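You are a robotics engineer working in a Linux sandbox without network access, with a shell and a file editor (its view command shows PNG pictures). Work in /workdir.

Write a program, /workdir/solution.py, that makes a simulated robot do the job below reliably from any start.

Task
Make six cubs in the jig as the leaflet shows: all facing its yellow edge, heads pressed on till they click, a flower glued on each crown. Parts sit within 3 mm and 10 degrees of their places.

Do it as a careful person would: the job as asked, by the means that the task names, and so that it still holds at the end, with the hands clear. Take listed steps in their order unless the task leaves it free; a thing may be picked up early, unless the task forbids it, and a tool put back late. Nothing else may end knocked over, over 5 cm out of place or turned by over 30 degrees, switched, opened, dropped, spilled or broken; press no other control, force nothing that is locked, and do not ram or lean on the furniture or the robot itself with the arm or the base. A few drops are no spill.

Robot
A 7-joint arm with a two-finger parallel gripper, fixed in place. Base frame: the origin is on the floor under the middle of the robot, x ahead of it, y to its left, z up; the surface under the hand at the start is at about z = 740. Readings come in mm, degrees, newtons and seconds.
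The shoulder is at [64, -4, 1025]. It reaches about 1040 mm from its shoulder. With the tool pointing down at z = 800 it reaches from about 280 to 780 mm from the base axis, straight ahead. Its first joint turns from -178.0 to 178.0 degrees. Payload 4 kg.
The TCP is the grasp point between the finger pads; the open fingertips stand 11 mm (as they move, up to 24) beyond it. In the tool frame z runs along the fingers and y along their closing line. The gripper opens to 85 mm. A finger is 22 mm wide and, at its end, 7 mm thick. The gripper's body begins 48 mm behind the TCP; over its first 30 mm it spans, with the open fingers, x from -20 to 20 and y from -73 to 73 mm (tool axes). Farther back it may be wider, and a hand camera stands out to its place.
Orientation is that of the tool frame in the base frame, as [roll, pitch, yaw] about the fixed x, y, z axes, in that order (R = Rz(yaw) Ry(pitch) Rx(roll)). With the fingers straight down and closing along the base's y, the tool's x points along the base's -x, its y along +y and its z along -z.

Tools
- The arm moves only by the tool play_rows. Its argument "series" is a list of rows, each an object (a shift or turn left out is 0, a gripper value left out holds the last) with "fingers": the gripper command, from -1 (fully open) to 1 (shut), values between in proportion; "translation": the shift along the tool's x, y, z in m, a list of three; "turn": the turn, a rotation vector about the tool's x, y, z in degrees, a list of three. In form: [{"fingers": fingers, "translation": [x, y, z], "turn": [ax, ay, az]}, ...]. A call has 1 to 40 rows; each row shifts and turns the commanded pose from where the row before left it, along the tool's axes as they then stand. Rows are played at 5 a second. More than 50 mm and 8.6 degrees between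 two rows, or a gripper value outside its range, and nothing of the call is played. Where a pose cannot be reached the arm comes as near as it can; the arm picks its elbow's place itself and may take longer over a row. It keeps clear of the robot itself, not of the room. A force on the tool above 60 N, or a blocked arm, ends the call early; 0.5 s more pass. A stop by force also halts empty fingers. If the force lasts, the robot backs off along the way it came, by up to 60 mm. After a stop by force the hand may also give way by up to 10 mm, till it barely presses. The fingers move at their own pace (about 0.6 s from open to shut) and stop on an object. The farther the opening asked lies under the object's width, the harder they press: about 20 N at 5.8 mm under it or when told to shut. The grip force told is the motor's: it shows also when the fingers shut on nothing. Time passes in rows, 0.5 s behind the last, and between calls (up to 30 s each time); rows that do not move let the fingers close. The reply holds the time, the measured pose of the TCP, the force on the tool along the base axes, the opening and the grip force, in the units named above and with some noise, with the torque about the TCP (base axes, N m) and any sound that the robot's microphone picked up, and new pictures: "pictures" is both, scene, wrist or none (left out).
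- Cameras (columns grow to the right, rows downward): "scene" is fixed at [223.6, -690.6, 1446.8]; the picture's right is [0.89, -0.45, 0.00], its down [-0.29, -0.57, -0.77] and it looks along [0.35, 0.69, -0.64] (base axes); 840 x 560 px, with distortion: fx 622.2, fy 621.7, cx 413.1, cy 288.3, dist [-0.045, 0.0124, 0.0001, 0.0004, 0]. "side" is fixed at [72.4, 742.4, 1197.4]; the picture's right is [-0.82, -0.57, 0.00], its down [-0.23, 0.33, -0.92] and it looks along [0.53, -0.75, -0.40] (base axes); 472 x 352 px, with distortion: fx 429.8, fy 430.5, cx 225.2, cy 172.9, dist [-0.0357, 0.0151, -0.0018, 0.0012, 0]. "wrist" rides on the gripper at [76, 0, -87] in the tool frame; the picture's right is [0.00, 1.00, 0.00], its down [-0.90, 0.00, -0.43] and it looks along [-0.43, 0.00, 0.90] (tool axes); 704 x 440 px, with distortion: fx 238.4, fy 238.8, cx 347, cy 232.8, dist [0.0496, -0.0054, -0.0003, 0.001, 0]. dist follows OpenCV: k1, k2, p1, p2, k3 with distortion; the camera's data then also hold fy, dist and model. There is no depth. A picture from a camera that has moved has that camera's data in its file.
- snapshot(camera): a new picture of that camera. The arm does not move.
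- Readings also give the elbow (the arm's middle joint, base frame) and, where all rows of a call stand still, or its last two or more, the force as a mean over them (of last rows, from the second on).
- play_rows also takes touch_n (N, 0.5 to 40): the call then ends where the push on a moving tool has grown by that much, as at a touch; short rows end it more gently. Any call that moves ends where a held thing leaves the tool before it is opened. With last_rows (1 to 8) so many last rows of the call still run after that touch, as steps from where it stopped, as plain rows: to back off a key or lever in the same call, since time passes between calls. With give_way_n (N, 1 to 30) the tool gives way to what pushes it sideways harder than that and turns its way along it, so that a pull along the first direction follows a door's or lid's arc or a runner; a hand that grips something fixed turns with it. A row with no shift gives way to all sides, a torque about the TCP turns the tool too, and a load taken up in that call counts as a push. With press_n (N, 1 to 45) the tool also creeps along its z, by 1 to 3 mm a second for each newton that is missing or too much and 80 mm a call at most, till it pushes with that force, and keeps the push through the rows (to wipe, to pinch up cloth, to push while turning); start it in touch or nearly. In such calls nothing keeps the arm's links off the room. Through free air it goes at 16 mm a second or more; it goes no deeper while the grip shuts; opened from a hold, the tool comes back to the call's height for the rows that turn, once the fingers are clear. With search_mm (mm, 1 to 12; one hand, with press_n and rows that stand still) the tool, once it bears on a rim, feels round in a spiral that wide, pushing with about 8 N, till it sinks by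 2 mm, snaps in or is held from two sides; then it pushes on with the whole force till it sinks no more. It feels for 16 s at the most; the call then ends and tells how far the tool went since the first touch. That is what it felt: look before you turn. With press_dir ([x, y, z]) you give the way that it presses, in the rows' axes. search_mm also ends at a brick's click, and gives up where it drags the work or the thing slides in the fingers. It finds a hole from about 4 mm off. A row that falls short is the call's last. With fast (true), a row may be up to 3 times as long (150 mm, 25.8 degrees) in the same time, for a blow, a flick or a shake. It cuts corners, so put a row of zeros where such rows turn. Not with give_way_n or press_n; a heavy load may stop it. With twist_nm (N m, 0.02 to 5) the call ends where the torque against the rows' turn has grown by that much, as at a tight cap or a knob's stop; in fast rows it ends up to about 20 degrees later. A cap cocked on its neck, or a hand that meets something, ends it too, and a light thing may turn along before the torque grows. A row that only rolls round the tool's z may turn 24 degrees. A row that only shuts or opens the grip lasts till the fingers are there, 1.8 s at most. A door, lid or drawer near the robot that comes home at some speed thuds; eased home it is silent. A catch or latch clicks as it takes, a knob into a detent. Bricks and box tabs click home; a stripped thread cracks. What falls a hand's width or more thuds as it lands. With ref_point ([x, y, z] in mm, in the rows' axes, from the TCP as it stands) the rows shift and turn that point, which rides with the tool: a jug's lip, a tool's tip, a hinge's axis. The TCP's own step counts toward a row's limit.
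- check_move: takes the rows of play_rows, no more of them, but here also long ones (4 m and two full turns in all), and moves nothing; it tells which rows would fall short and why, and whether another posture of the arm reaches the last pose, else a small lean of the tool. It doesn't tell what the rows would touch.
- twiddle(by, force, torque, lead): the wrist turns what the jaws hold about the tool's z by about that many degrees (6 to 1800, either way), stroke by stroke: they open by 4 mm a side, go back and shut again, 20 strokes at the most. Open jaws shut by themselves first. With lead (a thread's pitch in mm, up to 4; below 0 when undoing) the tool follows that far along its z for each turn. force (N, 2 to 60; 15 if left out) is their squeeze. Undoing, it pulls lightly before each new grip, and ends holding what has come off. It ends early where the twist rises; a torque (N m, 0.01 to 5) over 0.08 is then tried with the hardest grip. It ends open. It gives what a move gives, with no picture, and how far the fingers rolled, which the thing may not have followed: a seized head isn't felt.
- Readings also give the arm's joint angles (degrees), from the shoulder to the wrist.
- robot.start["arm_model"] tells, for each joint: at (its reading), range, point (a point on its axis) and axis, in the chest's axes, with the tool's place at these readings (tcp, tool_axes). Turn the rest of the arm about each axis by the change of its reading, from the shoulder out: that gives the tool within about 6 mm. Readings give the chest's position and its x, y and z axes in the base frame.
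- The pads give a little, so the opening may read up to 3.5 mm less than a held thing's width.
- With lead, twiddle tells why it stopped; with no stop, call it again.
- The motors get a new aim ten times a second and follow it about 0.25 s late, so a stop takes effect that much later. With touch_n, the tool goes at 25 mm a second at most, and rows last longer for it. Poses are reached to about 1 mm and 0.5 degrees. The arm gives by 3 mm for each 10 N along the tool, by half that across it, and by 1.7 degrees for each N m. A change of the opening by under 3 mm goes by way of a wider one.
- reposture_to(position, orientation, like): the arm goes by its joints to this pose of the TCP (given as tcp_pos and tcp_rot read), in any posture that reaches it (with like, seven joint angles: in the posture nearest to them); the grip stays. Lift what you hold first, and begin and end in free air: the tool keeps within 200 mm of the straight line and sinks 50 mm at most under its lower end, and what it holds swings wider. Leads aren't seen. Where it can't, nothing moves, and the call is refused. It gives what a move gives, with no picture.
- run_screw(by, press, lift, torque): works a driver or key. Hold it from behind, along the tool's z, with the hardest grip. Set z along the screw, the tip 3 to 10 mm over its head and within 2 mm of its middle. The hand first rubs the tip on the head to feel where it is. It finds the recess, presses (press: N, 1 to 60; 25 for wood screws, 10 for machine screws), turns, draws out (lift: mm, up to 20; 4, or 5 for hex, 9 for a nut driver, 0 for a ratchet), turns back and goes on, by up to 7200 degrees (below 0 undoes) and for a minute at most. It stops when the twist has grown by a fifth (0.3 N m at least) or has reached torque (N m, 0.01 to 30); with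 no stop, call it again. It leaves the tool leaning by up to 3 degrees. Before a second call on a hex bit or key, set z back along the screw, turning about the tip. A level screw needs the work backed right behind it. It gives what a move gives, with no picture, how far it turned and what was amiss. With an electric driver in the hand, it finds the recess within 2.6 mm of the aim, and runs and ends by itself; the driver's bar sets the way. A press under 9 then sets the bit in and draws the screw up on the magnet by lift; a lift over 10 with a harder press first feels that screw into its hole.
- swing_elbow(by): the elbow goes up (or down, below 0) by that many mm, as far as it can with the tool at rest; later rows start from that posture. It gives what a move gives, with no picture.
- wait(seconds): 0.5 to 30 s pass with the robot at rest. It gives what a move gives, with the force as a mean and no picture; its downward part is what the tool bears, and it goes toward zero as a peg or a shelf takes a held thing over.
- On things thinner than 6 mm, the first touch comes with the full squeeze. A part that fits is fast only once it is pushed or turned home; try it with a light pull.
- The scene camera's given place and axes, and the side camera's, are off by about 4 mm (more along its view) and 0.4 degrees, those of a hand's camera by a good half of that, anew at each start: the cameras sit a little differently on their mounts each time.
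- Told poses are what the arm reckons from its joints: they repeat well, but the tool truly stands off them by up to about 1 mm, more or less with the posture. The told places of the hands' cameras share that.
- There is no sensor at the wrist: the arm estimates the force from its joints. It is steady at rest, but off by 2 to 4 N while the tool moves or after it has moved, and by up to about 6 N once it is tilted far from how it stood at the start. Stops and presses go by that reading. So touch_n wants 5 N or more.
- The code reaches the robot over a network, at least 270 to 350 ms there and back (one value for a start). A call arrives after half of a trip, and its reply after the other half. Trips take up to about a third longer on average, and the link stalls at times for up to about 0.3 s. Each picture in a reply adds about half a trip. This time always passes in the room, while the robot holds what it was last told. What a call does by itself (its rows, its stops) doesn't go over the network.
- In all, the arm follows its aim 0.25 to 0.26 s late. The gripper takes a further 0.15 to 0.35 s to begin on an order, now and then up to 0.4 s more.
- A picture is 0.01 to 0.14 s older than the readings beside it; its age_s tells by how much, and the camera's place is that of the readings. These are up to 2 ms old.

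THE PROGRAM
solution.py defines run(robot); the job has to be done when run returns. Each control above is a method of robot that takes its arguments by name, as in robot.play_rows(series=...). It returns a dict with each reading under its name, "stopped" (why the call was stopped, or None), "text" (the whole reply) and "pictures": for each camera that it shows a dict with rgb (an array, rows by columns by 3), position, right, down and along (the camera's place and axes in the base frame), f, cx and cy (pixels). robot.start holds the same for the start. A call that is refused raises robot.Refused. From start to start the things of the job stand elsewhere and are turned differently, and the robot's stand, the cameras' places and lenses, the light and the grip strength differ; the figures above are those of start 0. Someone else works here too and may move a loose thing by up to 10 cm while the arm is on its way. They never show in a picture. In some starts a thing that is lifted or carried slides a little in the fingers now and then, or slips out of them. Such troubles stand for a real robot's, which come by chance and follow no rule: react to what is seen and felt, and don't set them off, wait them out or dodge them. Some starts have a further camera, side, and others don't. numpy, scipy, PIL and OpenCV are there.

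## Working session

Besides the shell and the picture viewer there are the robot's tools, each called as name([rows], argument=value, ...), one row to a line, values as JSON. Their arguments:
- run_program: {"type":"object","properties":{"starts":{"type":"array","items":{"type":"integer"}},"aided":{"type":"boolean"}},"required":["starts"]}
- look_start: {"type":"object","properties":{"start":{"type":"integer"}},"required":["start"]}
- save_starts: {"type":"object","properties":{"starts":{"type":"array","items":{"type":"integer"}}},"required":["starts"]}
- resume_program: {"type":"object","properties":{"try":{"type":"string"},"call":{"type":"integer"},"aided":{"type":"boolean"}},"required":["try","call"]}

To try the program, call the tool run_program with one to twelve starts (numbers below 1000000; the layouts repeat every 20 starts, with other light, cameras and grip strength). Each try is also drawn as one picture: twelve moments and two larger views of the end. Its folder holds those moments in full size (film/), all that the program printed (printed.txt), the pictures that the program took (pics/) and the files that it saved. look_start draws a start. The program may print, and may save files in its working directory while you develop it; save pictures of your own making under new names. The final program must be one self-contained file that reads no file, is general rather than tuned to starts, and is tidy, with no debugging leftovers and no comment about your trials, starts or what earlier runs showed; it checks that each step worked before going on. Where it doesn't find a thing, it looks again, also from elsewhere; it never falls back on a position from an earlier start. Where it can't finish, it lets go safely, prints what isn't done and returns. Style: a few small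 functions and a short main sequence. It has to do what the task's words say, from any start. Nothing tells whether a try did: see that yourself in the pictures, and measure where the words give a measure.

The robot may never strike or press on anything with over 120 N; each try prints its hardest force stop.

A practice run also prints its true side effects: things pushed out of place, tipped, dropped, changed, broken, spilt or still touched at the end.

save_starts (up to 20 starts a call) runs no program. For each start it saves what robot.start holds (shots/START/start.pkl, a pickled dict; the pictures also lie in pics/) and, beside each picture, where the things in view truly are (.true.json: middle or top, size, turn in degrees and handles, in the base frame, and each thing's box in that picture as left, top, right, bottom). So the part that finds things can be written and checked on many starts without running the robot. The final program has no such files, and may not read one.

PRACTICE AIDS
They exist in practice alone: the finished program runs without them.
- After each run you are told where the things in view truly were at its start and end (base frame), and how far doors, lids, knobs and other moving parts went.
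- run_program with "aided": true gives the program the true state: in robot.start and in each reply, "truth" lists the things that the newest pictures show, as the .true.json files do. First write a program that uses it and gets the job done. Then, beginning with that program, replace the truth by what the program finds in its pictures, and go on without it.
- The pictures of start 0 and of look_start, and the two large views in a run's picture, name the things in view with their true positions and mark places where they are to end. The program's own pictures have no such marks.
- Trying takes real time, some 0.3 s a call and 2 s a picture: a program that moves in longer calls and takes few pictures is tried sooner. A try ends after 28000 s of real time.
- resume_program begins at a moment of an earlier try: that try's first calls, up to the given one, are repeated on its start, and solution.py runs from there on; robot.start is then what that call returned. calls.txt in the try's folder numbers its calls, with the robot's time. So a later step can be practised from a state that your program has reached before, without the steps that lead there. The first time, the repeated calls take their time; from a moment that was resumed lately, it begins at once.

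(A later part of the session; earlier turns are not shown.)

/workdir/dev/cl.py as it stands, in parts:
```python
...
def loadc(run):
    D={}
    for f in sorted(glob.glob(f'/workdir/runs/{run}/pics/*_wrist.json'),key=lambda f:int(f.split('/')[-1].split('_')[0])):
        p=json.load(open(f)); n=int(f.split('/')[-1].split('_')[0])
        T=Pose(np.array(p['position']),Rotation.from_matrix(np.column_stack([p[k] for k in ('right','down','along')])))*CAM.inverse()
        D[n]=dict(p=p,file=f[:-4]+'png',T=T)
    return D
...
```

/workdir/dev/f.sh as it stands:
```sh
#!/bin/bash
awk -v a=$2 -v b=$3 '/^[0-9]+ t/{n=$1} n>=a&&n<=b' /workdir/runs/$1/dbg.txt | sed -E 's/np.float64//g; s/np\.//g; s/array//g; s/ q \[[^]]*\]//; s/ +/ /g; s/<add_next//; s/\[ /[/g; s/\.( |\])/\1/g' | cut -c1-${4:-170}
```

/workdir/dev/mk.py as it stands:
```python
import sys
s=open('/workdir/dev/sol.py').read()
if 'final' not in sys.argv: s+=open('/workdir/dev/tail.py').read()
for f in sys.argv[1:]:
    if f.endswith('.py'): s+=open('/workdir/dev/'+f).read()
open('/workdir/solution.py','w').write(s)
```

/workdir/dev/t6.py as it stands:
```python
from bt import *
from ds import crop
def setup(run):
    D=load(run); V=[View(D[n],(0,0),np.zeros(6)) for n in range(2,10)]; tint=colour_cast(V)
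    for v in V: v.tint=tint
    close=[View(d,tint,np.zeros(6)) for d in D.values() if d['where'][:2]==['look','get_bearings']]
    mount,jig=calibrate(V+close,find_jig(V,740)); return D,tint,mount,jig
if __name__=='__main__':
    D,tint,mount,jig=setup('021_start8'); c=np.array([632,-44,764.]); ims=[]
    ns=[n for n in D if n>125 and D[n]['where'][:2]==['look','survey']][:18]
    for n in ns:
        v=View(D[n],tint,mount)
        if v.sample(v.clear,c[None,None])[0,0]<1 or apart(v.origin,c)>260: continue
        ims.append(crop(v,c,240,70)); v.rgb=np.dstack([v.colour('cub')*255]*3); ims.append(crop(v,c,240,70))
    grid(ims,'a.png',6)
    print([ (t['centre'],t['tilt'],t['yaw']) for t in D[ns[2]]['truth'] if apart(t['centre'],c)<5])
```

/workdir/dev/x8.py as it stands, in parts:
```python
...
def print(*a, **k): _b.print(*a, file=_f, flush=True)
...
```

```bash
cd /workdir/runs; for s in 201 61 63 46; do echo "== $s"; grep -E -A2 "carry<line_up<add_head n([4-9]|[1-9][0-9])|close_in<line_up<add_head|feel<add_head" 049_start$s/dbg.txt | grep -E "held head|feel<add_head|see_held" | sed -E 's/ q \[[^]]*\]//; s/ +/ /g; s/.*held head \[[^]]*\] tilt ([0-9]+).*/t\1/; s/.*see_held.*lean ([0-9.]+) share ([0-9.]+).*/(lean \1 s\2)/; s/^[0-9]+ t[0-9]+ feel<add_head<add_next/F/; s/ w [0-9. ]+//' | tr '\n' ' ' | sed 's/t\([0-9]\) (lean/\nt\1 (lean/g' | cut -c1-200; echo; done; cd ../dev; ./f.sh 049_start63 103 112 200; ./f.sh 049_start63 176 186 200
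```

```text
== 201

t1 (lean 0.9 s0.46) t0 F n7 [ 543.6 -174.8 805.3] [-179. 0. 90.] F [0. 0. 7.]{'heard': 'snap'} 
t0 (lean 0.5 s0.51) F n7 [ 542.7 -110.7 806. ] [-180. 1. 90.] F [-1. 1. 9.]{'heard': 'snap'} 
t1 (lean 0.4 s0.37) t1 F n7 [543.4 -47.2 806.2] [-179. -0. 90.] F [0. 2. 5.]{'heard': 'snap'} t1 
t1 (lean 0.7 s0.48) t1 F n7 [ 605.6 -174.8 806.5] [-179. -0. 90.] F [-0. 0. 6.]{'heard': 'snap'} 
t1 (lean 2.6 s0.47) F n7 [ 606. -110.2 805.5] [178. -0. -90.] F [-1. 1. 7.]{'heard': 'snap'} 
t1 (lean 0.7 s0.46) t1 F n7 [604.9 -47.4 805.9] [180. -0. 90.] F [ 0. -0. 6.]{'heard': 'snap'} t1 

== 61

t2 (lean 3.0 s0.42) t1 F n7 [ 543. -175.3 805.2] [177. 0. -90.] F [-1. 0. 6.]{'heard': 'snap'} t0 
t2 (lean 0.6 s0.44) t1 F n7 [ 542.7 -111.3 805.6] [-179. 0. 90.] F [-1. 0. 6.]{'heard': 'snap'} 
t1 (lean 0.8 s0.38) F n7 [543.1 -47.9 805.6] [-179. -0. 90.] F [-2. 1. 6.]{'heard': 'snap'} 
t2 (lean 3.0 s0.40) t0 F n7 [ 605.5 -174.3 805.9] [-177. -0. 90.] F [-2. 1. 6.]{'heard': 'snap'} 
t1 (lean 2.1 s0.44) F n7 [ 605.6 -112.5 804.5] [178. 0. -90.] F [-1. -1. 6.]{'heard': 'snap'} 
t3 (lean 2.4 s0.39) t1 F n7 [605.1 -48.6 805.9] [-178. -0. 90.] F [-1. -1. 6.]{'heard': 'snap'} t1 

== 63

t2 (lean 2.5 s0.42) t0 F n7 [542.6 -23.2 805.5] [178. 0. -90.] F [-1. 0. 6.]{'heard': 'snap'} t0 
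t6 (lean 4.7 s0.47) t1 F n7 [544.4 39.1 805.5] [175. -0. -90.] F [-0. 0. 6.]{'heard': 'snap'} t1 
t3 (lean 2.4 s0.34) t1 F n7 [542.2 103.9 805.6] [-178. -0. 90.] F [1. 2. 5.]{'heard': 'snap'} 
t1 (lean 2.0 s0.43) F n7 [606. -24.9 805.4] [-178. 0. 90.] F [-1. 2. 6.]{'heard': 'snap'} 
t3 (lean 3.2 s0.37) t1 F n7 [606.6 41.4 805.6] [-177. 0. 91.] F [-1. 1. 8.]{'heard': 'snap'} 
t1 (lean 1.2 s0.31) F n7 [603.7 102.8 804.7] [-179. -0. 90.] F [1. 1. 5.]{'heard': 'snap'} 

== 46
(lean 3.3 s0.43) F n7 [544.6 -23.4 806.3] [177. -1. -90.] F [-2. -1. 8.]{'heard': 'snap'} 
t2 (lean 1.4 s0.37) t1 F n7 [543.4 38.3 805.5] [-178. -0. 90.] F [-5. -0. 7.]{'heard': 'snap'} t1 
t0 (lean 0.3 s0.43) t0 F n7 [543. 103.5 805.6] [-180. -0. 90.] F [-1. -0. 8.]{'heard': 'snap'} t0 
t3 (lean 4.5 s0.43) t1 F n7 [606.8 -23.3 805.8] [176. -0. -90.] F [ 1. -1. 5.]{'heard': 'snap'} t1 
t1 (lean 2.0 s0.36) t0 F n7 [605.1 41. 804.9] [178. 0. -90.] F [ 0. -1. 4.]{'heard': 'snap'} 
t0 (lean 2.8 s0.40) F n7 [605.3 104. 804.7] [178. 0. -90.] F [-0. -1. 6.]{'heard': 'snap'} 

103 t316 look<take<add_body n7 [426.3 161.6 842.6] [180 -0 21] F [-0 -1 1] w 24.0 0.0 
 fit take body [427.4 161.3 755.3] yaw 177.5 lean 0.0 share 0.61 | true [426.0, 161.0, 755.0] yaw 177 tilt 0 err [0.3 0.4 0.3] 0
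104 t318 close_in<take<add_body n1 [426.5 162.2 818 ] [180 -0 21] F [0 2 2] w 24.0 0.1 
105 t320 feel<take<add_body n4 [427.4 161.4 786.5] [180 -0 21] F [1 2 2] w 24.0 0.1 
106 t322 grip<take<add_body n1 [427.5 161.4 786.8] [180 -0 21] F [0 1 2] w 9.0 28.0 
 held body [-1.7 -0.2 31.8] tilt 0 rel yaw 156
107 t323 carry<line_up<add_body n3 [427.5 161.1 811.9] [180 -0 21] F [-2 2 -2] w 9.0 28.1 
 held body [-1.5 -0.5 31.9] tilt 0 rel yaw 156
108 t326 carry<line_up<add_body n10 [605.6 104.6 827.8] [180 -0 24] F [1 0 0] w 9.0 27.5 
 held body [-1.9 -0.3 30.8] tilt 0 rel yaw 156
 fit see_held body [605.6 103.9 796.3] yaw -179.6 lean 0.3 share 0.31 | true [604.0, 104.0, 797.0] yaw -180 tilt 0 err [0.5 -0.1 -0.7] 0
109 t328 close_in<line_up<add_body n1 [605.9 104.4 812.6] [180 -0 23] F [0 1 2] w 7.7 0.1 
110 t329 feel<add_body n2 [606 104.5 812.7] [180 -0 23] F [1 -0 -0] w 0.0 21.4 stopped in row 1: the held thing left the tool; the commande 
 SETBACK the body does not go into its pocket
111 t330 wait<recover n0 [605.8 104.5 812.5] [180 -0 23] F [2 -1 0] w 0.0 21.7 
112 t332 grip<recover n1 [605.8 104.5 812.5] [180 -0 23] F [2 -1 1] w 6.1 0.0 
176 t507 close_in<take<fetch n1 [651 -155 806.7] [-180 0 40] F [-1 1 -1] w 51.2 0.0 
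177 t510 feel<take<fetch n4 [650.5 -153.6 774.3] [-180 0 40] F [-0 -0 3] w 51.2 0.0 
178 t512 grip<take<fetch n1 [650.1 -153.5 774.6] [180 0 40] F [0 0 -0] w 34.9 28.0 
 choose_release [(([418.2, 165.7, 773.2]), (21.6), 0)]
179 t513 carry<set_down<fetch n3 [649.9 -153.6 799.1] [-180 -0 40] F [1 0 -2] w 34.9 28.3 
180 t517 carry<set_down<fetch n15 [419.3 165.6 829.6] [-180 0 22] F [2 -1 3] w 34.9 27.6 
181 t521 feel<set_down<fetch n16 [419.5 164.8 792.2] [-180 0 22] F [1 1 -0] w 34.9 28.0 STOP 
 SETBACK the spot is not clear
182 t522 wait<recover n0 [419.5 164.8 792.1] [-180 0 22] F [1 1 0] w 34.9 27.9 
 choose_release [(([418.3, 170.5, 773.2]), (-23.4), 0)]
183 t524 carry<set_down<recover n3 [419.5 165.1 816.6] [-180 0 22] F [-0 -0 -1] w 34.9 27.3 
184 t526 carry<set_down<recover n8 [418.5 171.2 827.3] [-180 0 -23] F [-1 0 -0] w 34.9 27.6 
185 t530 feel<set_down<recover n16 [418.6 171.1 770.7] [-180 0 -23] F [0 2 4] w 34.9 27.9 STOP 
186 t532 grip<let_go<set_down n1 [418.6 171.1 770.7] [-180 -0 -23] F [0 2 3] w 46.4 0.1 
```

```bash
cd /workdir/dev; cp sol.py sol_v11.py; python mk.py final; cmp sol.py ../solution.py && echo same
```

```text
same
```

run_program(starts=[232,233,234,235,236,237,238,239,240,241,242,243])

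```text
start 232: the program ran to its end; ended at 1415 s after 500 calls; force stops 0; side effects: none; picture: runs/050_start232/film.png
truly, at the start (base frame, mm): large cub body middle [594.0, 130.0, 759.0], turned -63.0 degrees; large flower middle [737.0, 39.0, 744.0], turned -100.0 degrees; large cub body middle [617.0, 290.0, 755.0], turned 170.0 degrees; large flower middle [782.0, -106.0, 744.0], turned -40.0 degrees; large cub body middle [477.0, 32.0, 755.0], turned 98.0 degrees; large flower middle [792.0, 185.0, 744.0], turned 86.0 degrees; large cub body middle [437.0, -43.0, 755.0], turned -96.0 degrees; large flower middle [384.0, -309.0, 744.0], turned -53.0 degrees; large cub body middle [759.0, 104.0, 755.0], turned -11.0 degrees; large flower middle [788.0, -59.0, 744.0], turned 74.0 degrees; large cub body middle [473.0, 127.0, 755.0], turned -63.0 degrees; large flower middle [790.0, -222.0, 744.0], turned 59.0 degrees; large cub head middle [412.0, -428.0, 754.0], turned -19.0 degrees; large cub head middle [750.0, -418.0, 754.0], turned 20.0 degrees; large cub head middle [673.0, -541.0, 754.0], turned 7.0 degrees; large cub head middle [451.0, -263.0, 754.0], turned 80.0 degrees
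truly, at the end (base frame, mm): large cub body middle [543.0, -110.0, 769.0], turned -90.0 degrees; large flower middle [543.0, -110.0, 809.0], turned -162.0 degrees; large cub body middle [544.0, -173.0, 769.0], turned -90.0 degrees; large flower middle [606.0, -111.0, 809.0], turned 54.0 degrees; large cub body middle [605.0, -174.0, 769.0], turned -89.0 degrees; large flower middle [606.0, -173.0, 809.0], turned -18.0 degrees; large cub body middle [605.0, -47.0, 769.0], turned -90.0 degrees; large flower middle [545.0, -46.0, 809.0], turned -18.0 degrees; large cub body middle [544.0, -46.0, 769.0], turned -89.0 degrees; large flower middle [545.0, -174.0, 809.0], turned -18.0 degrees; large cub body middle [605.0, -111.0, 769.0], turned -91.0 degrees; large flower middle [607.0, -46.0, 809.0], turned 54.0 degrees; large cub head middle [605.0, -174.0, 791.0], turned -90.0 degrees; large cub head middle [543.0, -46.0, 791.0], turned -89.0 degrees; large cub head middle [604.0, -111.0, 791.0], turned -90.0 degrees; large cub head middle [542.0, -110.0, 791.0], turned -89.0 degrees

start 233: the program ran to its end; ended at 1504 s after 510 calls; force stops 0; side effects: none; picture: runs/050_start233/film.png
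truly, at the start (base frame, mm): large cub body middle [830.0, 411.0, 755.0], turned 161.0 degrees; large flower middle [454.0, 264.0, 744.0], turned -71.0 degrees; large cub body middle [628.0, 274.0, 755.0], turned 34.0 degrees; large flower middle [694.0, 79.0, 748.0], turned -130.0 degrees; large cub body middle [501.0, 375.0, 755.0], turned 103.0 degrees; large flower middle [741.0, 344.0, 744.0], turned -130.0 degrees; large cub body middle [606.0, 537.0, 755.0], turned 150.0 degrees; large flower middle [700.0, 153.0, 748.0], turned 124.0 degrees; large cub body middle [467.0, 425.0, 755.0], turned 100.0 degrees; large flower middle [779.0, 78.0, 744.0], turned 114.0 degrees; large cub body middle [557.0, 447.0, 759.0], turned 31.0 degrees; large flower middle [784.0, 305.0, 744.0], turned -95.0 degrees; large cub head middle [739.0, -255.0, 754.0], turned 72.0 degrees; large cub head middle [453.0, -273.0, 754.0], turned 178.0 degrees; large cub head middle [604.0, -171.0, 758.0], turned 174.0 degrees; large cub head middle [455.0, -27.0, 754.0], turned -147.0 degrees
truly, at the end (base frame, mm): large cub body middle [605.0, 77.0, 769.0], turned -90.0 degrees; large flower middle [544.0, 140.0, 809.0], turned -89.0 degrees; large cub body middle [543.0, 139.0, 769.0], turned -90.0 degrees; large flower middle [605.0, 77.0, 809.0], turned -162.0 degrees; large cub body middle [544.0, 204.0, 769.0], turned -91.0 degrees; large flower middle [544.0, 77.0, 809.0], turned -91.0 degrees; large cub body middle [543.0, 76.0, 769.0], turned -90.0 degrees; large flower middle [545.0, 204.0, 809.0], turned 125.0 degrees; large cub body middle [606.0, 205.0, 769.0], turned -90.0 degrees; large flower middle [607.0, 141.0, 809.0], turned 54.0 degrees; large cub body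 middle [606.0, 140.0, 769.0], turned -90.0 degrees; large flower middle [607.0, 205.0, 809.0], turned -162.0 degrees; large cub head middle [604.0, 77.0, 791.0], turned -90.0 degrees; large cub head middle [605.0, 140.0, 791.0], turned -89.0 degrees; large cub head middle [542.0, 139.0, 791.0], turned -89.0 degrees; large cub head middle [543.0, 204.0, 791.0], turned -90.0 degrees

start 234: the program ran to its end; ended at 1312 s after 472 calls; force stops 0; side effects: none; picture: runs/050_start234/film.png
truly, at the start (base frame, mm): large cub body middle [747.0, 183.0, 755.0], turned 0.0 degrees; large flower middle [395.0, 122.0, 744.0], turned 114.0 degrees; large cub body middle [391.0, -64.0, 755.0], turned -45.0 degrees; large flower middle [698.0, -74.0, 748.0], turned 92.0 degrees; large cub body middle [651.0, 297.0, 755.0], turned -11.0 degrees; large flower middle [480.0, 95.0, 744.0], turned 164.0 degrees; large cub body middle [580.0, 281.0, 755.0], turned -134.0 degrees; large flower middle [656.0, -143.0, 744.0], turned 159.0 degrees; large cub body middle [743.0, 63.0, 755.0], turned -153.0 degrees; large flower middle [465.0, -103.0, 744.0], turned -126.0 degrees; large cub body middle [574.0, 79.0, 759.0], turned 96.0 degrees; large flower middle [765.0, -263.0, 744.0], turned 159.0 degrees; large cub head middle [419.0, -413.0, 754.0], turned 30.0 degrees; large cub head middle [616.0, -286.0, 758.0], turned -67.0 degrees; large cub head middle [807.0, -460.0, 754.0], turned -161.0 degrees; large cub head middle [476.0, -230.0, 754.0], turned -128.0 degrees
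truly, at the end (base frame, mm): large cub body middle [544.0, -110.0, 769.0], turned -90.0 degrees; large flower middle [605.0, -110.0, 809.0], turned 125.0 degrees; large cub body middle [543.0, -45.0, 769.0], turned -90.0 degrees; large flower middle [606.0, -174.0, 809.0], turned 124.0 degrees; large cub body middle [606.0, -174.0, 769.0], turned -90.0 degrees; large flower middle [545.0, -45.0, 809.0], turned 125.0 degrees; large cub body middle [606.0, -46.0, 769.0], turned -90.0 degrees; large flower middle [606.0, -46.0, 809.0], turned 125.0 degrees; large cub body middle [543.0, -175.0, 769.0], turned -89.0 degrees; large flower middle [543.0, -175.0, 809.0], turned -90.0 degrees; large cub body middle [605.0, -110.0, 769.0], turned -90.0 degrees; large flower middle [544.0, -110.0, 809.0], turned -90.0 degrees; large cub head middle [542.0, -175.0, 791.0], turned -90.0 degrees; large cub head middle [604.0, -110.0, 791.0], turned -90.0 degrees; large cub head middle [542.0, -45.0, 791.0], turned -89.0 degrees; large cub head middle [543.0, -110.0, 791.0], turned -90.0 degrees

start 235: the program ran to its end; ended at 1335 s after 477 calls; force stops 0; side effects: none; picture: runs/050_start235/film.png
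truly, at the start (base frame, mm): large cub body middle [777.0, 366.0, 755.0], turned -10.0 degrees; large flower middle [395.0, 368.0, 744.0], turned -137.0 degrees; large cub body middle [515.0, 518.0, 755.0], turned -24.0 degrees; large flower middle [647.0, -17.0, 744.0], turned -122.0 degrees; large cub body middle [501.0, 455.0, 755.0], turned -2.0 degrees; large flower middle [400.0, 85.0, 744.0], turned -61.0 degrees; large cub body middle [760.0, 287.0, 755.0], turned -70.0 degrees; large flower middle [738.0, 121.0, 748.0], turned 15.0 degrees; large cub body middle [422.0, 239.0, 755.0], turned -90.0 degrees; large flower middle [390.0, -130.0, 744.0], turned -57.0 degrees; large cub body middle [570.0, 344.0, 759.0], turned 103.0 degrees; large flower middle [788.0, 232.0, 744.0], turned -151.0 degrees; large cub head middle [551.0, -168.0, 758.0], turned 17.0 degrees; large cub head middle [610.0, -214.0, 758.0], turned 85.0 degrees; large cub head middle [749.0, -199.0, 754.0], turned -8.0 degrees; large cub head middle [656.0, -155.0, 758.0], turned -173.0 degrees
truly, at the end (base frame, mm): large cub body middle [605.0, 90.0, 769.0], turned -90.0 degrees; large flower middle [544.0, 90.0, 809.0], turned -161.0 degrees; large cub body middle [543.0, 90.0, 769.0], turned -91.0 degrees; large flower middle [544.0, 27.0, 809.0], turned -90.0 degrees; large cub body middle [543.0, 27.0, 769.0], turned -90.0 degrees; large flower middle [544.0, 153.0, 809.0], turned -90.0 degrees; large cub body middle [605.0, 26.0, 769.0], turned -90.0 degrees; large flower middle [607.0, 90.0, 809.0], turned -19.0 degrees; large cub body middle [605.0, 154.0, 769.0], turned -89.0 degrees; large flower middle [606.0, 154.0, 809.0], turned -18.0 degrees; large cub body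 middle [543.0, 154.0, 769.0], turned -90.0 degrees; large flower middle [606.0, 25.0, 809.0], turned -89.0 degrees; large cub head middle [604.0, 26.0, 791.0], turned -89.0 degrees; large cub head middle [605.0, 154.0, 791.0], turned -90.0 degrees; large cub head middle [543.0, 154.0, 791.0], turned -90.0 degrees; large cub head middle [604.0, 90.0, 791.0], turned -90.0 degrees

start 236: the program ran to its end; ended at 1303 s after 476 calls; force stops 0; side effects: none; picture: runs/050_start236/film.png
truly, at the start (base frame, mm): large cub body middle [662.0, 370.0, 759.0], turned -14.0 degrees; large flower middle [655.0, 219.0, 744.0], turned 117.0 degrees; large cub body middle [585.0, 492.0, 755.0], turned -25.0 degrees; large flower middle [612.0, 223.0, 744.0], turned -27.0 degrees; large cub body middle [664.0, 287.0, 759.0], turned -51.0 degrees; large flower middle [451.0, 170.0, 744.0], turned 4.0 degrees; large cub body middle [763.0, 447.0, 755.0], turned -146.0 degrees; large flower middle [399.0, 144.0, 744.0], turned -113.0 degrees; large cub body middle [433.0, 292.0, 755.0], turned 62.0 degrees; large flower middle [781.0, 79.0, 744.0], turned 62.0 degrees; large cub body middle [409.0, 487.0, 755.0], turned -60.0 degrees; large flower middle [699.0, 64.0, 748.0], turned 161.0 degrees; large cub head middle [664.0, -366.0, 754.0], turned 23.0 degrees; large cub head middle [424.0, -5.0, 754.0], turned -162.0 degrees; large cub head middle [499.0, -168.0, 754.0], turned 19.0 degrees; large cub head middle [569.0, -172.0, 758.0], turned 115.0 degrees
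truly, at the end (base frame, mm): large cub body middle [605.0, 26.0, 769.0], turned -90.0 degrees; large flower middle [544.0, 154.0, 809.0], turned 124.0 degrees; large cub body middle [544.0, 26.0, 769.0], turned -90.0 degrees; large flower middle [606.0, 90.0, 809.0], turned -90.0 degrees; large cub body middle [605.0, 90.0, 769.0], turned -90.0 degrees; large flower middle [545.0, 26.0, 809.0], turned -17.0 degrees; large cub body middle [543.0, 90.0, 769.0], turned -89.0 degrees; large flower middle [606.0, 27.0, 809.0], turned -163.0 degrees; large cub body middle [543.0, 154.0, 769.0], turned -91.0 degrees; large flower middle [606.0, 154.0, 809.0], turned -17.0 degrees; large cub body middle [605.0, 154.0, 769.0], turned -90.0 degrees; large flower middle [544.0, 91.0, 809.0], turned -164.0 degrees; large cub head middle [543.0, 153.0, 791.0], turned -90.0 degrees; large cub head middle [543.0, 26.0, 791.0], turned -89.0 degrees; large cub head middle [542.0, 90.0, 791.0], turned -90.0 degrees; large cub head middle [604.0, 26.0, 791.0], turned -90.0 degrees

start 237: the program ran to its end; ended at 1583 s after 546 calls; force stops 0; side effects: none; picture: runs/050_start237/film.png
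truly, at the start (base frame, mm): large cub body middle [648.0, 274.0, 759.0], turned -98.0 degrees; large flower middle [812.0, 261.0, 744.0], turned -34.0 degrees; large cub body middle [400.0, 316.0, 755.0], turned 70.0 degrees; large flower middle [654.0, -11.0, 744.0], turned 43.0 degrees; large cub body middle [584.0, 120.0, 755.0], turned -20.0 degrees; large flower middle [768.0, -174.0, 744.0], turned -155.0 degrees; large cub body middle [792.0, 72.0, 755.0], turned -179.0 degrees; large flower middle [672.0, 110.0, 744.0], turned 128.0 degrees; large cub body middle [580.0, 408.0, 755.0], turned -156.0 degrees; large flower middle [766.0, 134.0, 744.0], turned -140.0 degrees; large cub body middle [581.0, 190.0, 759.0], turned 111.0 degrees; large flower middle [744.0, -334.0, 744.0], turned -136.0 degrees; large cub head middle [363.0, -90.0, 754.0], turned 168.0 degrees; large cub head middle [638.0, -409.0, 754.0], turned -111.0 degrees; large cub head middle [456.0, -433.0, 754.0], turned -92.0 degrees; large cub head middle [671.0, -223.0, 758.0], turned -126.0 degrees
truly, at the end (base frame, mm): large cub body middle [605.0, -74.0, 769.0], turned -90.0 degrees; large flower middle [544.0, 54.0, 809.0], turned -90.0 degrees; large cub body middle [544.0, 53.0, 769.0], turned -90.0 degrees; large flower middle [544.0, -73.0, 809.0], turned 55.0 degrees; large cub body middle [544.0, -73.0, 769.0], turned -90.0 degrees; large flower middle [605.0, -75.0, 809.0], turned -162.0 degrees; large cub body middle [605.0, 53.0, 769.0], turned -90.0 degrees; large flower middle [606.0, 53.0, 809.0], turned -18.0 degrees; large cub body middle [543.0, -9.0, 769.0], turned -90.0 degrees; large flower middle [543.0, -10.0, 809.0], turned -18.0 degrees; large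 cub body middle [605.0, -11.0, 769.0], turned -90.0 degrees; large flower middle [606.0, -11.0, 809.0], turned -89.0 degrees; large cub head middle [605.0, 53.0, 791.0], turned -90.0 degrees; large cub head middle [543.0, -74.0, 791.0], turned -89.0 degrees; large cub head middle [543.0, -9.0, 791.0], turned -90.0 degrees; large cub head middle [605.0, -74.0, 791.0], turned -90.0 degrees

start 238: the program ran to its end; ended at 1278 s after 470 calls; force stops 0; side effects: none; picture: runs/050_start238/film.png
truly, at the start (base frame, mm): large cub body middle [464.0, 120.0, 755.0], turned -161.0 degrees; large flower middle [794.0, 145.0, 744.0], turned -80.0 degrees; large cub body middle [463.0, 367.0, 755.0], turned 12.0 degrees; large flower middle [761.0, 218.0, 744.0], turned 1.0 degrees; large cub body middle [630.0, 308.0, 759.0], turned 39.0 degrees; large flower middle [715.0, 93.0, 748.0], turned 4.0 degrees; large cub body middle [710.0, 256.0, 755.0], turned -84.0 degrees; large flower middle [453.0, -18.0, 744.0], turned 130.0 degrees; large cub body middle [565.0, 127.0, 755.0], turned -27.0 degrees; large flower middle [728.0, 178.0, 744.0], turned 78.0 degrees; large cub body middle [666.0, 399.0, 755.0], turned 173.0 degrees; large flower middle [774.0, -349.0, 744.0], turned 91.0 degrees; large cub head middle [643.0, -429.0, 754.0], turned -147.0 degrees; large cub head middle [421.0, -234.0, 754.0], turned 137.0 degrees; large cub head middle [652.0, -210.0, 758.0], turned 37.0 degrees; large cub head middle [408.0, -130.0, 754.0], turned -159.0 degrees
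truly, at the end (base frame, mm): large cub body middle [543.0, -10.0, 769.0], turned -90.0 degrees; large flower middle [543.0, -10.0, 809.0], turned -18.0 degrees; large cub body middle [605.0, -9.0, 769.0], turned -90.0 degrees; large flower middle [606.0, -74.0, 809.0], turned -92.0 degrees; large cub body middle [605.0, -73.0, 769.0], turned -90.0 degrees; large flower middle [545.0, 53.0, 809.0], turned -19.0 degrees; large cub body middle [605.0, 54.0, 769.0], turned -91.0 degrees; large flower middle [606.0, 54.0, 809.0], turned 126.0 degrees; large cub body middle [543.0, -74.0, 769.0], turned -91.0 degrees; large flower middle [544.0, -73.0, 809.0], turned 125.0 degrees; large cub body middle [543.0, 54.0, 769.0], turned -90.0 degrees; large flower middle [606.0, -10.0, 809.0], turned -18.0 degrees; large cub head middle [543.0, 54.0, 791.0], turned -90.0 degrees; large cub head middle [542.0, -10.0, 791.0], turned -90.0 degrees; large cub head middle [604.0, -9.0, 791.0], turned -90.0 degrees; large cub head middle [604.0, 54.0, 791.0], turned -90.0 degrees

start 239: the program ran to its end; ended at 1324 s after 467 calls; force stops 0; side effects: none; picture: runs/050_start239/film.png
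truly, at the start (base frame, mm): large cub body middle [369.0, 279.0, 755.0], turned -163.0 degrees; large flower middle [652.0, 250.0, 744.0], turned -107.0 degrees; large cub body middle [668.0, 354.0, 759.0], turned -33.0 degrees; large flower middle [648.0, 199.0, 744.0], turned 127.0 degrees; large cub body middle [441.0, 524.0, 755.0], turned -35.0 degrees; large flower middle [735.0, 222.0, 748.0], turned 14.0 degrees; large cub body middle [557.0, 341.0, 759.0], turned -156.0 degrees; large flower middle [654.0, 94.0, 744.0], turned 76.0 degrees; large cub body middle [363.0, 345.0, 755.0], turned -127.0 degrees; large flower middle [737.0, 330.0, 744.0], turned -31.0 degrees; large cub body middle [814.0, 386.0, 755.0], turned -11.0 degrees; large flower middle [785.0, 238.0, 744.0], turned -68.0 degrees; large cub head middle [525.0, -296.0, 754.0], turned 132.0 degrees; large cub head middle [375.0, -22.0, 754.0], turned 12.0 degrees; large cub head middle [563.0, -138.0, 758.0], turned -84.0 degrees; large cub head middle [593.0, -55.0, 758.0], turned 120.0 degrees
truly, at the end (base frame, mm): large cub body middle [605.0, 140.0, 769.0], turned -90.0 degrees; large flower middle [606.0, 140.0, 809.0], turned -90.0 degrees; large cub body middle [543.0, 203.0, 769.0], turned -90.0 degrees; large flower middle [544.0, 204.0, 809.0], turned 125.0 degrees; large cub body middle [605.0, 203.0, 769.0], turned -90.0 degrees; large flower middle [606.0, 76.0, 809.0], turned -18.0 degrees; large cub body middle [543.0, 75.0, 769.0], turned -91.0 degrees; large flower middle [545.0, 75.0, 809.0], turned 54.0 degrees; large cub body middle [605.0, 76.0, 769.0], turned -90.0 degrees; large flower middle [544.0, 140.0, 809.0], turned -18.0 degrees; large cub body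 middle [543.0, 140.0, 769.0], turned -90.0 degrees; large flower middle [606.0, 204.0, 809.0], turned -18.0 degrees; large cub head middle [605.0, 203.0, 791.0], turned -90.0 degrees; large cub head middle [542.0, 75.0, 791.0], turned -91.0 degrees; large cub head middle [604.0, 140.0, 791.0], turned -90.0 degrees; large cub head middle [605.0, 76.0, 791.0], turned -89.0 degrees

start 240: the program ran to its end; ended at 1341 s after 473 calls; force stops 0; side effects: none; picture: runs/050_start240/film.png
truly, at the start (base frame, mm): large cub body middle [703.0, 250.0, 759.0], turned -179.0 degrees; large flower middle [729.0, -33.0, 748.0], turned 48.0 degrees; large cub body middle [806.0, 329.0, 755.0], turned 12.0 degrees; large flower middle [789.0, 209.0, 744.0], turned -137.0 degrees; large cub body middle [547.0, 348.0, 755.0], turned -67.0 degrees; large flower middle [839.0, 104.0, 744.0], turned 167.0 degrees; large cub body middle [530.0, 422.0, 755.0], turned -16.0 degrees; large flower middle [448.0, 151.0, 744.0], turned -120.0 degrees; large cub body middle [610.0, 178.0, 755.0], turned 19.0 degrees; large flower middle [785.0, 273.0, 744.0], turned 130.0 degrees; large cub body middle [514.0, 92.0, 755.0], turned -94.0 degrees; large flower middle [417.0, -120.0, 744.0], turned 51.0 degrees; large cub head middle [493.0, -100.0, 754.0], turned -122.0 degrees; large cub head middle [645.0, -414.0, 754.0], turned -38.0 degrees; large cub head middle [710.0, -146.0, 758.0], turned 49.0 degrees; large cub head middle [620.0, -189.0, 758.0], turned 56.0 degrees
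truly, at the end (base frame, mm): large cub body middle [594.0, 104.0, 769.0], turned -90.0 degrees; large flower middle [657.0, 104.0, 809.0], turned 54.0 degrees; large cub body middle [656.0, 105.0, 769.0], turned -90.0 degrees; large flower middle [656.0, -24.0, 809.0], turned 125.0 degrees; large cub body middle [655.0, 39.0, 769.0], turned -90.0 degrees; large flower middle [594.0, 40.0, 809.0], turned 54.0 degrees; large cub body middle [593.0, -23.0, 769.0], turned -90.0 degrees; large flower middle [594.0, 104.0, 809.0], turned -163.0 degrees; large cub body middle [594.0, 41.0, 769.0], turned -90.0 degrees; large flower middle [655.0, 39.0, 809.0], turned 54.0 degrees; large cub body middle [655.0, -23.0, 769.0], turned -90.0 degrees; large flower middle [594.0, -24.0, 809.0], turned 54.0 degrees; large cub head middle [593.0, 104.0, 791.0], turned -90.0 degrees; large cub head middle [592.0, -23.0, 791.0], turned -90.0 degrees; large cub head middle [654.0, 39.0, 791.0], turned -90.0 degrees; large cub head middle [655.0, 105.0, 791.0], turned -90.0 degrees

start 241: the program ran to its end; ended at 1379 s after 493 calls; force stops 0; side effects: none; picture: runs/050_start241/film.png
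truly, at the start (base frame, mm): large cub body middle [807.0, 148.0, 755.0], turned 54.0 degrees; large flower middle [714.0, -148.0, 748.0], turned -82.0 degrees; large cub body middle [719.0, 60.0, 755.0], turned 48.0 degrees; large cub body middle [664.0, 294.0, 755.0], turned 42.0 degrees; large flower middle [734.0, 118.0, 744.0], turned -62.0 degrees; large cub body middle [484.0, 56.0, 755.0], turned -142.0 degrees; large flower middle [786.0, 50.0, 744.0], turned 10.0 degrees; large cub body middle [547.0, 200.0, 759.0], turned 178.0 degrees; large flower middle [646.0, -120.0, 744.0], turned 14.0 degrees; large cub body middle [438.0, 122.0, 755.0], turned 51.0 degrees; large flower middle [791.0, -115.0, 744.0], turned -170.0 degrees; large cub head middle [388.0, -427.0, 754.0], turned 51.0 degrees; large cub head middle [781.0, -482.0, 754.0], turned 47.0 degrees; large cub head middle [517.0, -564.0, 754.0], turned -94.0 degrees; large cub head middle [548.0, -432.0, 758.0], turned 106.0 degrees; large cub head middle [649.0, -412.0, 758.0], turned -160.0 degrees
truly, at the end (base frame, mm): large cub body middle [543.0, -111.0, 769.0], turned -90.0 degrees; large flower middle [545.0, -110.0, 809.0], turned -91.0 degrees; large cub body middle [605.0, -45.0, 769.0], turned -90.0 degrees; large flower middle [605.0, -45.0, 809.0], turned -162.0 degrees; large cub body middle [605.0, -173.0, 769.0], turned -90.0 degrees; large flower middle [544.0, -46.0, 809.0], turned -91.0 degrees; large cub body middle [606.0, -109.0, 769.0], turned -90.0 degrees; large flower middle [606.0, -109.0, 809.0], turned -91.0 degrees; large cub body middle [543.0, -46.0, 769.0], turned -89.0 degrees; large flower middle [544.0, -173.0, 809.0], turned -18.0 degrees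; large cub body middle [543.0, -174.0, 769.0], turned -90.0 degrees; large flower middle [606.0, -174.0, 809.0], turned -90.0 degrees; large cub head middle [605.0, -109.0, 791.0], turned -90.0 degrees; large cub head middle [543.0, -46.0, 791.0], turned -91.0 degrees; large cub head middle [604.0, -45.0, 791.0], turned -90.0 degrees; large cub head middle [542.0, -111.0, 791.0], turned -90.0 degrees

start 242: the program ran to its end; ended at 1715 s after 563 calls; force stops 0; side effects: none; picture: runs/050_start242/film.png
truly, at the start (base frame, mm): large cub body middle [716.0, 315.0, 755.0], turned -99.0 degrees; large flower middle [646.0, -29.0, 744.0], turned -81.0 degrees; large cub body middle [487.0, 239.0, 755.0], turned 114.0 degrees; large flower middle [648.0, -84.0, 744.0], turned 145.0 degrees; large cub body middle [604.0, 301.0, 759.0], turned -126.0 degrees; large flower middle [417.0, 7.0, 744.0], turned 56.0 degrees; large cub body middle [433.0, 270.0, 755.0], turned -42.0 degrees; large flower middle [694.0, 29.0, 748.0], turned 90.0 degrees; large cub body middle [481.0, 137.0, 755.0], turned 139.0 degrees; large flower middle [783.0, 58.0, 744.0], turned -175.0 degrees; large cub body middle [725.0, 158.0, 755.0], turned 179.0 degrees; large flower middle [485.0, -90.0, 744.0], turned -51.0 degrees; large cub head middle [420.0, -151.0, 754.0], turned -169.0 degrees; large cub head middle [471.0, -280.0, 754.0], turned -43.0 degrees; large cub head middle [491.0, -460.0, 754.0], turned 0.0 degrees; large cub head middle [608.0, -235.0, 758.0], turned 103.0 degrees
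truly, at the end (base frame, mm): large cub body middle [606.0, 53.0, 769.0], turned -90.0 degrees; large flower middle [607.0, 54.0, 809.0], turned -91.0 degrees; large cub body middle [605.0, -74.0, 769.0], turned -90.0 degrees; large flower middle [544.0, 55.0, 809.0], turned 126.0 degrees; large cub body middle [606.0, -10.0, 769.0], turned -90.0 degrees; large flower middle [607.0, -9.0, 809.0], turned 53.0 degrees; large cub body middle [543.0, 55.0, 769.0], turned -90.0 degrees; large flower middle [544.0, -10.0, 809.0], turned 125.0 degrees; large cub body middle [543.0, -74.0, 769.0], turned -89.0 degrees; large flower middle [606.0, -74.0, 809.0], turned 125.0 degrees; large cub body middle [543.0, -11.0, 769.0], turned -90.0 degrees; large flower middle [545.0, -75.0, 809.0], turned -18.0 degrees; large cub head middle [605.0, -10.0, 791.0], turned -90.0 degrees; large cub head middle [605.0, 53.0, 791.0], turned -91.0 degrees; large cub head middle [604.0, -74.0, 791.0], turned -90.0 degrees; large cub head middle [542.0, -11.0, 791.0], turned -89.0 degrees

start 243: the program ran to its end; ended at 1403 s after 503 calls; force stops 0; side effects: none; picture: runs/050_start243/film.png
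truly, at the start (base frame, mm): large cub body middle [549.0, 292.0, 759.0], turned -32.0 degrees; large flower middle [738.0, 225.0, 744.0], turned -31.0 degrees; large cub body middle [763.0, 294.0, 755.0], turned -112.0 degrees; large flower middle [651.0, 66.0, 744.0], turned -132.0 degrees; large cub body middle [386.0, 416.0, 755.0], turned 164.0 degrees; large flower middle [448.0, -46.0, 744.0], turned -158.0 degrees; large cub body middle [652.0, 302.0, 759.0], turned 3.0 degrees; large flower middle [550.0, 164.0, 744.0], turned -160.0 degrees; large cub body middle [591.0, 445.0, 755.0], turned -118.0 degrees; large flower middle [363.0, 96.0, 744.0], turned -27.0 degrees; large cub body middle [662.0, 367.0, 759.0], turned -86.0 degrees; large flower middle [417.0, -5.0, 744.0], turned 102.0 degrees; large cub head middle [620.0, -227.0, 758.0], turned 68.0 degrees; large cub head middle [405.0, -254.0, 754.0], turned 83.0 degrees; large cub head middle [608.0, -377.0, 754.0], turned 9.0 degrees; large cub head middle [669.0, -292.0, 758.0], turned 164.0 degrees
truly, at the end (base frame, mm): large cub body middle [543.0, 41.0, 769.0], turned -90.0 degrees; large flower middle [606.0, 40.0, 809.0], turned -18.0 degrees; large cub body middle [605.0, 39.0, 769.0], turned -90.0 degrees; large flower middle [545.0, 104.0, 809.0], turned -89.0 degrees; large cub body middle [544.0, 105.0, 769.0], turned -90.0 degrees; large flower middle [545.0, 40.0, 809.0], turned -162.0 degrees; large cub body middle [605.0, -24.0, 769.0], turned -90.0 degrees; large flower middle [544.0, -25.0, 809.0], turned 126.0 degrees; large cub body middle [543.0, -24.0, 769.0], turned -90.0 degrees; large flower middle [606.0, 105.0, 809.0], turned -18.0 degrees; large cub body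 middle [605.0, 104.0, 769.0], turned -90.0 degrees; large flower middle [606.0, -24.0, 809.0], turned 125.0 degrees; large cub head middle [543.0, 41.0, 791.0], turned -91.0 degrees; large cub head middle [604.0, 39.0, 791.0], turned -89.0 degrees; large cub head middle [542.0, -24.0, 791.0], turned -90.0 degrees; large cub head middle [543.0, 105.0, 791.0], turned -90.0 degrees
```

```bash
cd /workdir/dev; cat ../runs/050_*/printed.txt | head; cat > fin.py <<'E'
from cl import *
ims=[]
for s in range(232,244):
    run=f'050_start{s}'; D=loadc(run); ns=list(D)
    seq=[(n,D[n]['T'].place,round(D[n]['T'].yaw),round(180-D[n]['T'].lean)) for n in ns]
    sv=[i for i,(n,p,y,t) in enumerate(seq) if abs(p[2]-1000)<4 and abs(y)<2 and p[0]<440 and p[1]<-400]
    print(s,'pics',len(ns),'surveys at',[seq[i][0] for i in sv])
    for i in sv[1:]:
        print('     before',seq[i][0],[(n,p.round().astype(int).tolist(),y,t) for n,p,y,t in seq[i-2:i]])
    im=cv2.imread(f'/workdir/runs/{run}/film.png'); ims.append(cv2.resize(im[600:1000,640:1280],(480,300)))
    cv2.putText(ims[-1],str(s),(4,290),0,.8,(255,255,255),2)
cv2.imwrite('a.png',np.vstack([np.hstack(ims[i:i+3]) for i in range(0,12,3)]))
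E
python fin.py; ls ../runs/050_start232/film
```

```text
232 pics 179 surveys at [3, 142, 167, 291]
     before 142 [(140, [707, -393, 906], -29, 15), (141, [261, 278, 894], 47, 10)]
     before 167 [(162, [608, -44, 827], 0, 0), (166, [607, -45, 841], 0, 0)]
     before 291 [(284, [606, -44, 836], -90, 0), (290, [606, -44, 843], -90, 1)]
233 pics 183 surveys at [3, 56, 176, 285]
     before 56 [(47, [539, 81, 828], -105, 0), (55, [485, 69, 911], 8, 10)]
     before 176 [(170, [607, 205, 827], -114, 0), (175, [606, 204, 841], -114, 0)]
     before 285 [(278, [607, 206, 834], -89, 1), (284, [607, 205, 842], -90, 2)]
234 pics 161 surveys at [3, 132, 250]
     before 132 [(126, [607, -47, 827], 72, 1), (131, [607, -48, 841], 73, 1)]
     before 250 [(243, [606, -47, 837], -90, 0), (248, [606, -47, 843], -90, 2)]
235 pics 165 surveys at [3, 144, 280]
     before 144 [(138, [607, 155, 828], 30, 1), (143, [607, 155, 842], 31, 1)]
     before 280 [(274, [606, 154, 835], 90, 0), (279, [606, 153, 843], 90, 1)]
236 pics 165 surveys at [3, 143, 279]
     before 143 [(137, [605, 154, 827], 18, 0), (141, [605, 154, 841], 18, 0)]
     before 279 [(272, [605, 153, 836], 90, 0), (278, [605, 153, 843], 90, 1)]
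237 pics 197 surveys at [3, 133, 247, 272, 547]
     before 133 [(127, [606, 52, 827], 90, 1), (132, [606, 54, 841], 88, 0)]
     before 247 [(241, [607, 50, 838], 90, 1), (246, [606, 51, 845], 90, 1)]
     before 272 [(257, [708, 123, 912], 10, 10), (258, [760, 127, 822], 39, 8)]
     before 547 [(534, [609, 99, 910], 9, 10), (535, [675, 106, 821], -32, 10)]
238 pics 163 surveys at [3, 132, 247]
     before 132 [(126, [605, 54, 828], 12, 0), (131, [605, 55, 841], 14, 0)]
     before 247 [(240, [603, 55, 835], 91, 0), (246, [604, 52, 842], 91, 1)]
239 pics 162 surveys at [3, 131, 258]
     before 131 [(126, [606, 206, 828], -6, 0), (130, [606, 205, 843], -6, 0)]
     before 258 [(251, [605, 205, 834], 90, 0), (257, [604, 204, 841], 90, 0)]
240 pics 162 surveys at [3, 134, 262]
     before 134 [(128, [658, 104, 827], -114, 0), (133, [658, 105, 842], -115, 0)]
     before 262 [(255, [657, 101, 836], -90, 0), (261, [655, 102, 843], -90, 1)]
241 pics 169 surveys at [3, 121, 261]
     before 121 [(115, [606, -44, 827], -113, 0), (120, [607, -46, 839], -114, 0)]
     before 261 [(254, [606, -46, 837], 89, 1), (260, [606, -46, 844], 90, 1)]
242 pics 215 surveys at [3, 70, 164, 187, 301, 533]
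     before 70 [(61, [540, -7, 828], 98, 0), (69, [485, -9, 911], -1, 10)]
     before 164 [(156, [604, 54, 843], 36, 0), (162, [548, 48, 911], 5, 10)]
     before 187 [(181, [607, 54, 827], 24, 0), (185, [607, 54, 841], 24, 0)]
     before 301 [(294, [606, 55, 836], -90, 1), (299, [606, 56, 843], -91, 2)]
     before 533 [(519, [644, -16, 848], 97, 10), (520, [654, -29, 821], 1, 0)]
243 pics 170 surveys at [3, 143, 257]
     before 143 [(137, [606, 104, 826], 24, 0), (142, [606, 104, 842], 24, 0)]
     before 257 [(251, [604, 104, 836], 90, 0), (256, [605, 105, 843], 90, 1)]
00_0s.png
01_40s.png
02_93s.png
03_158s.png
04_229s.png
05_325s.png
06_465s.png
07_650s.png
08_850s.png
09_1057s.png
10_1235s.png
11_1415s.png
```

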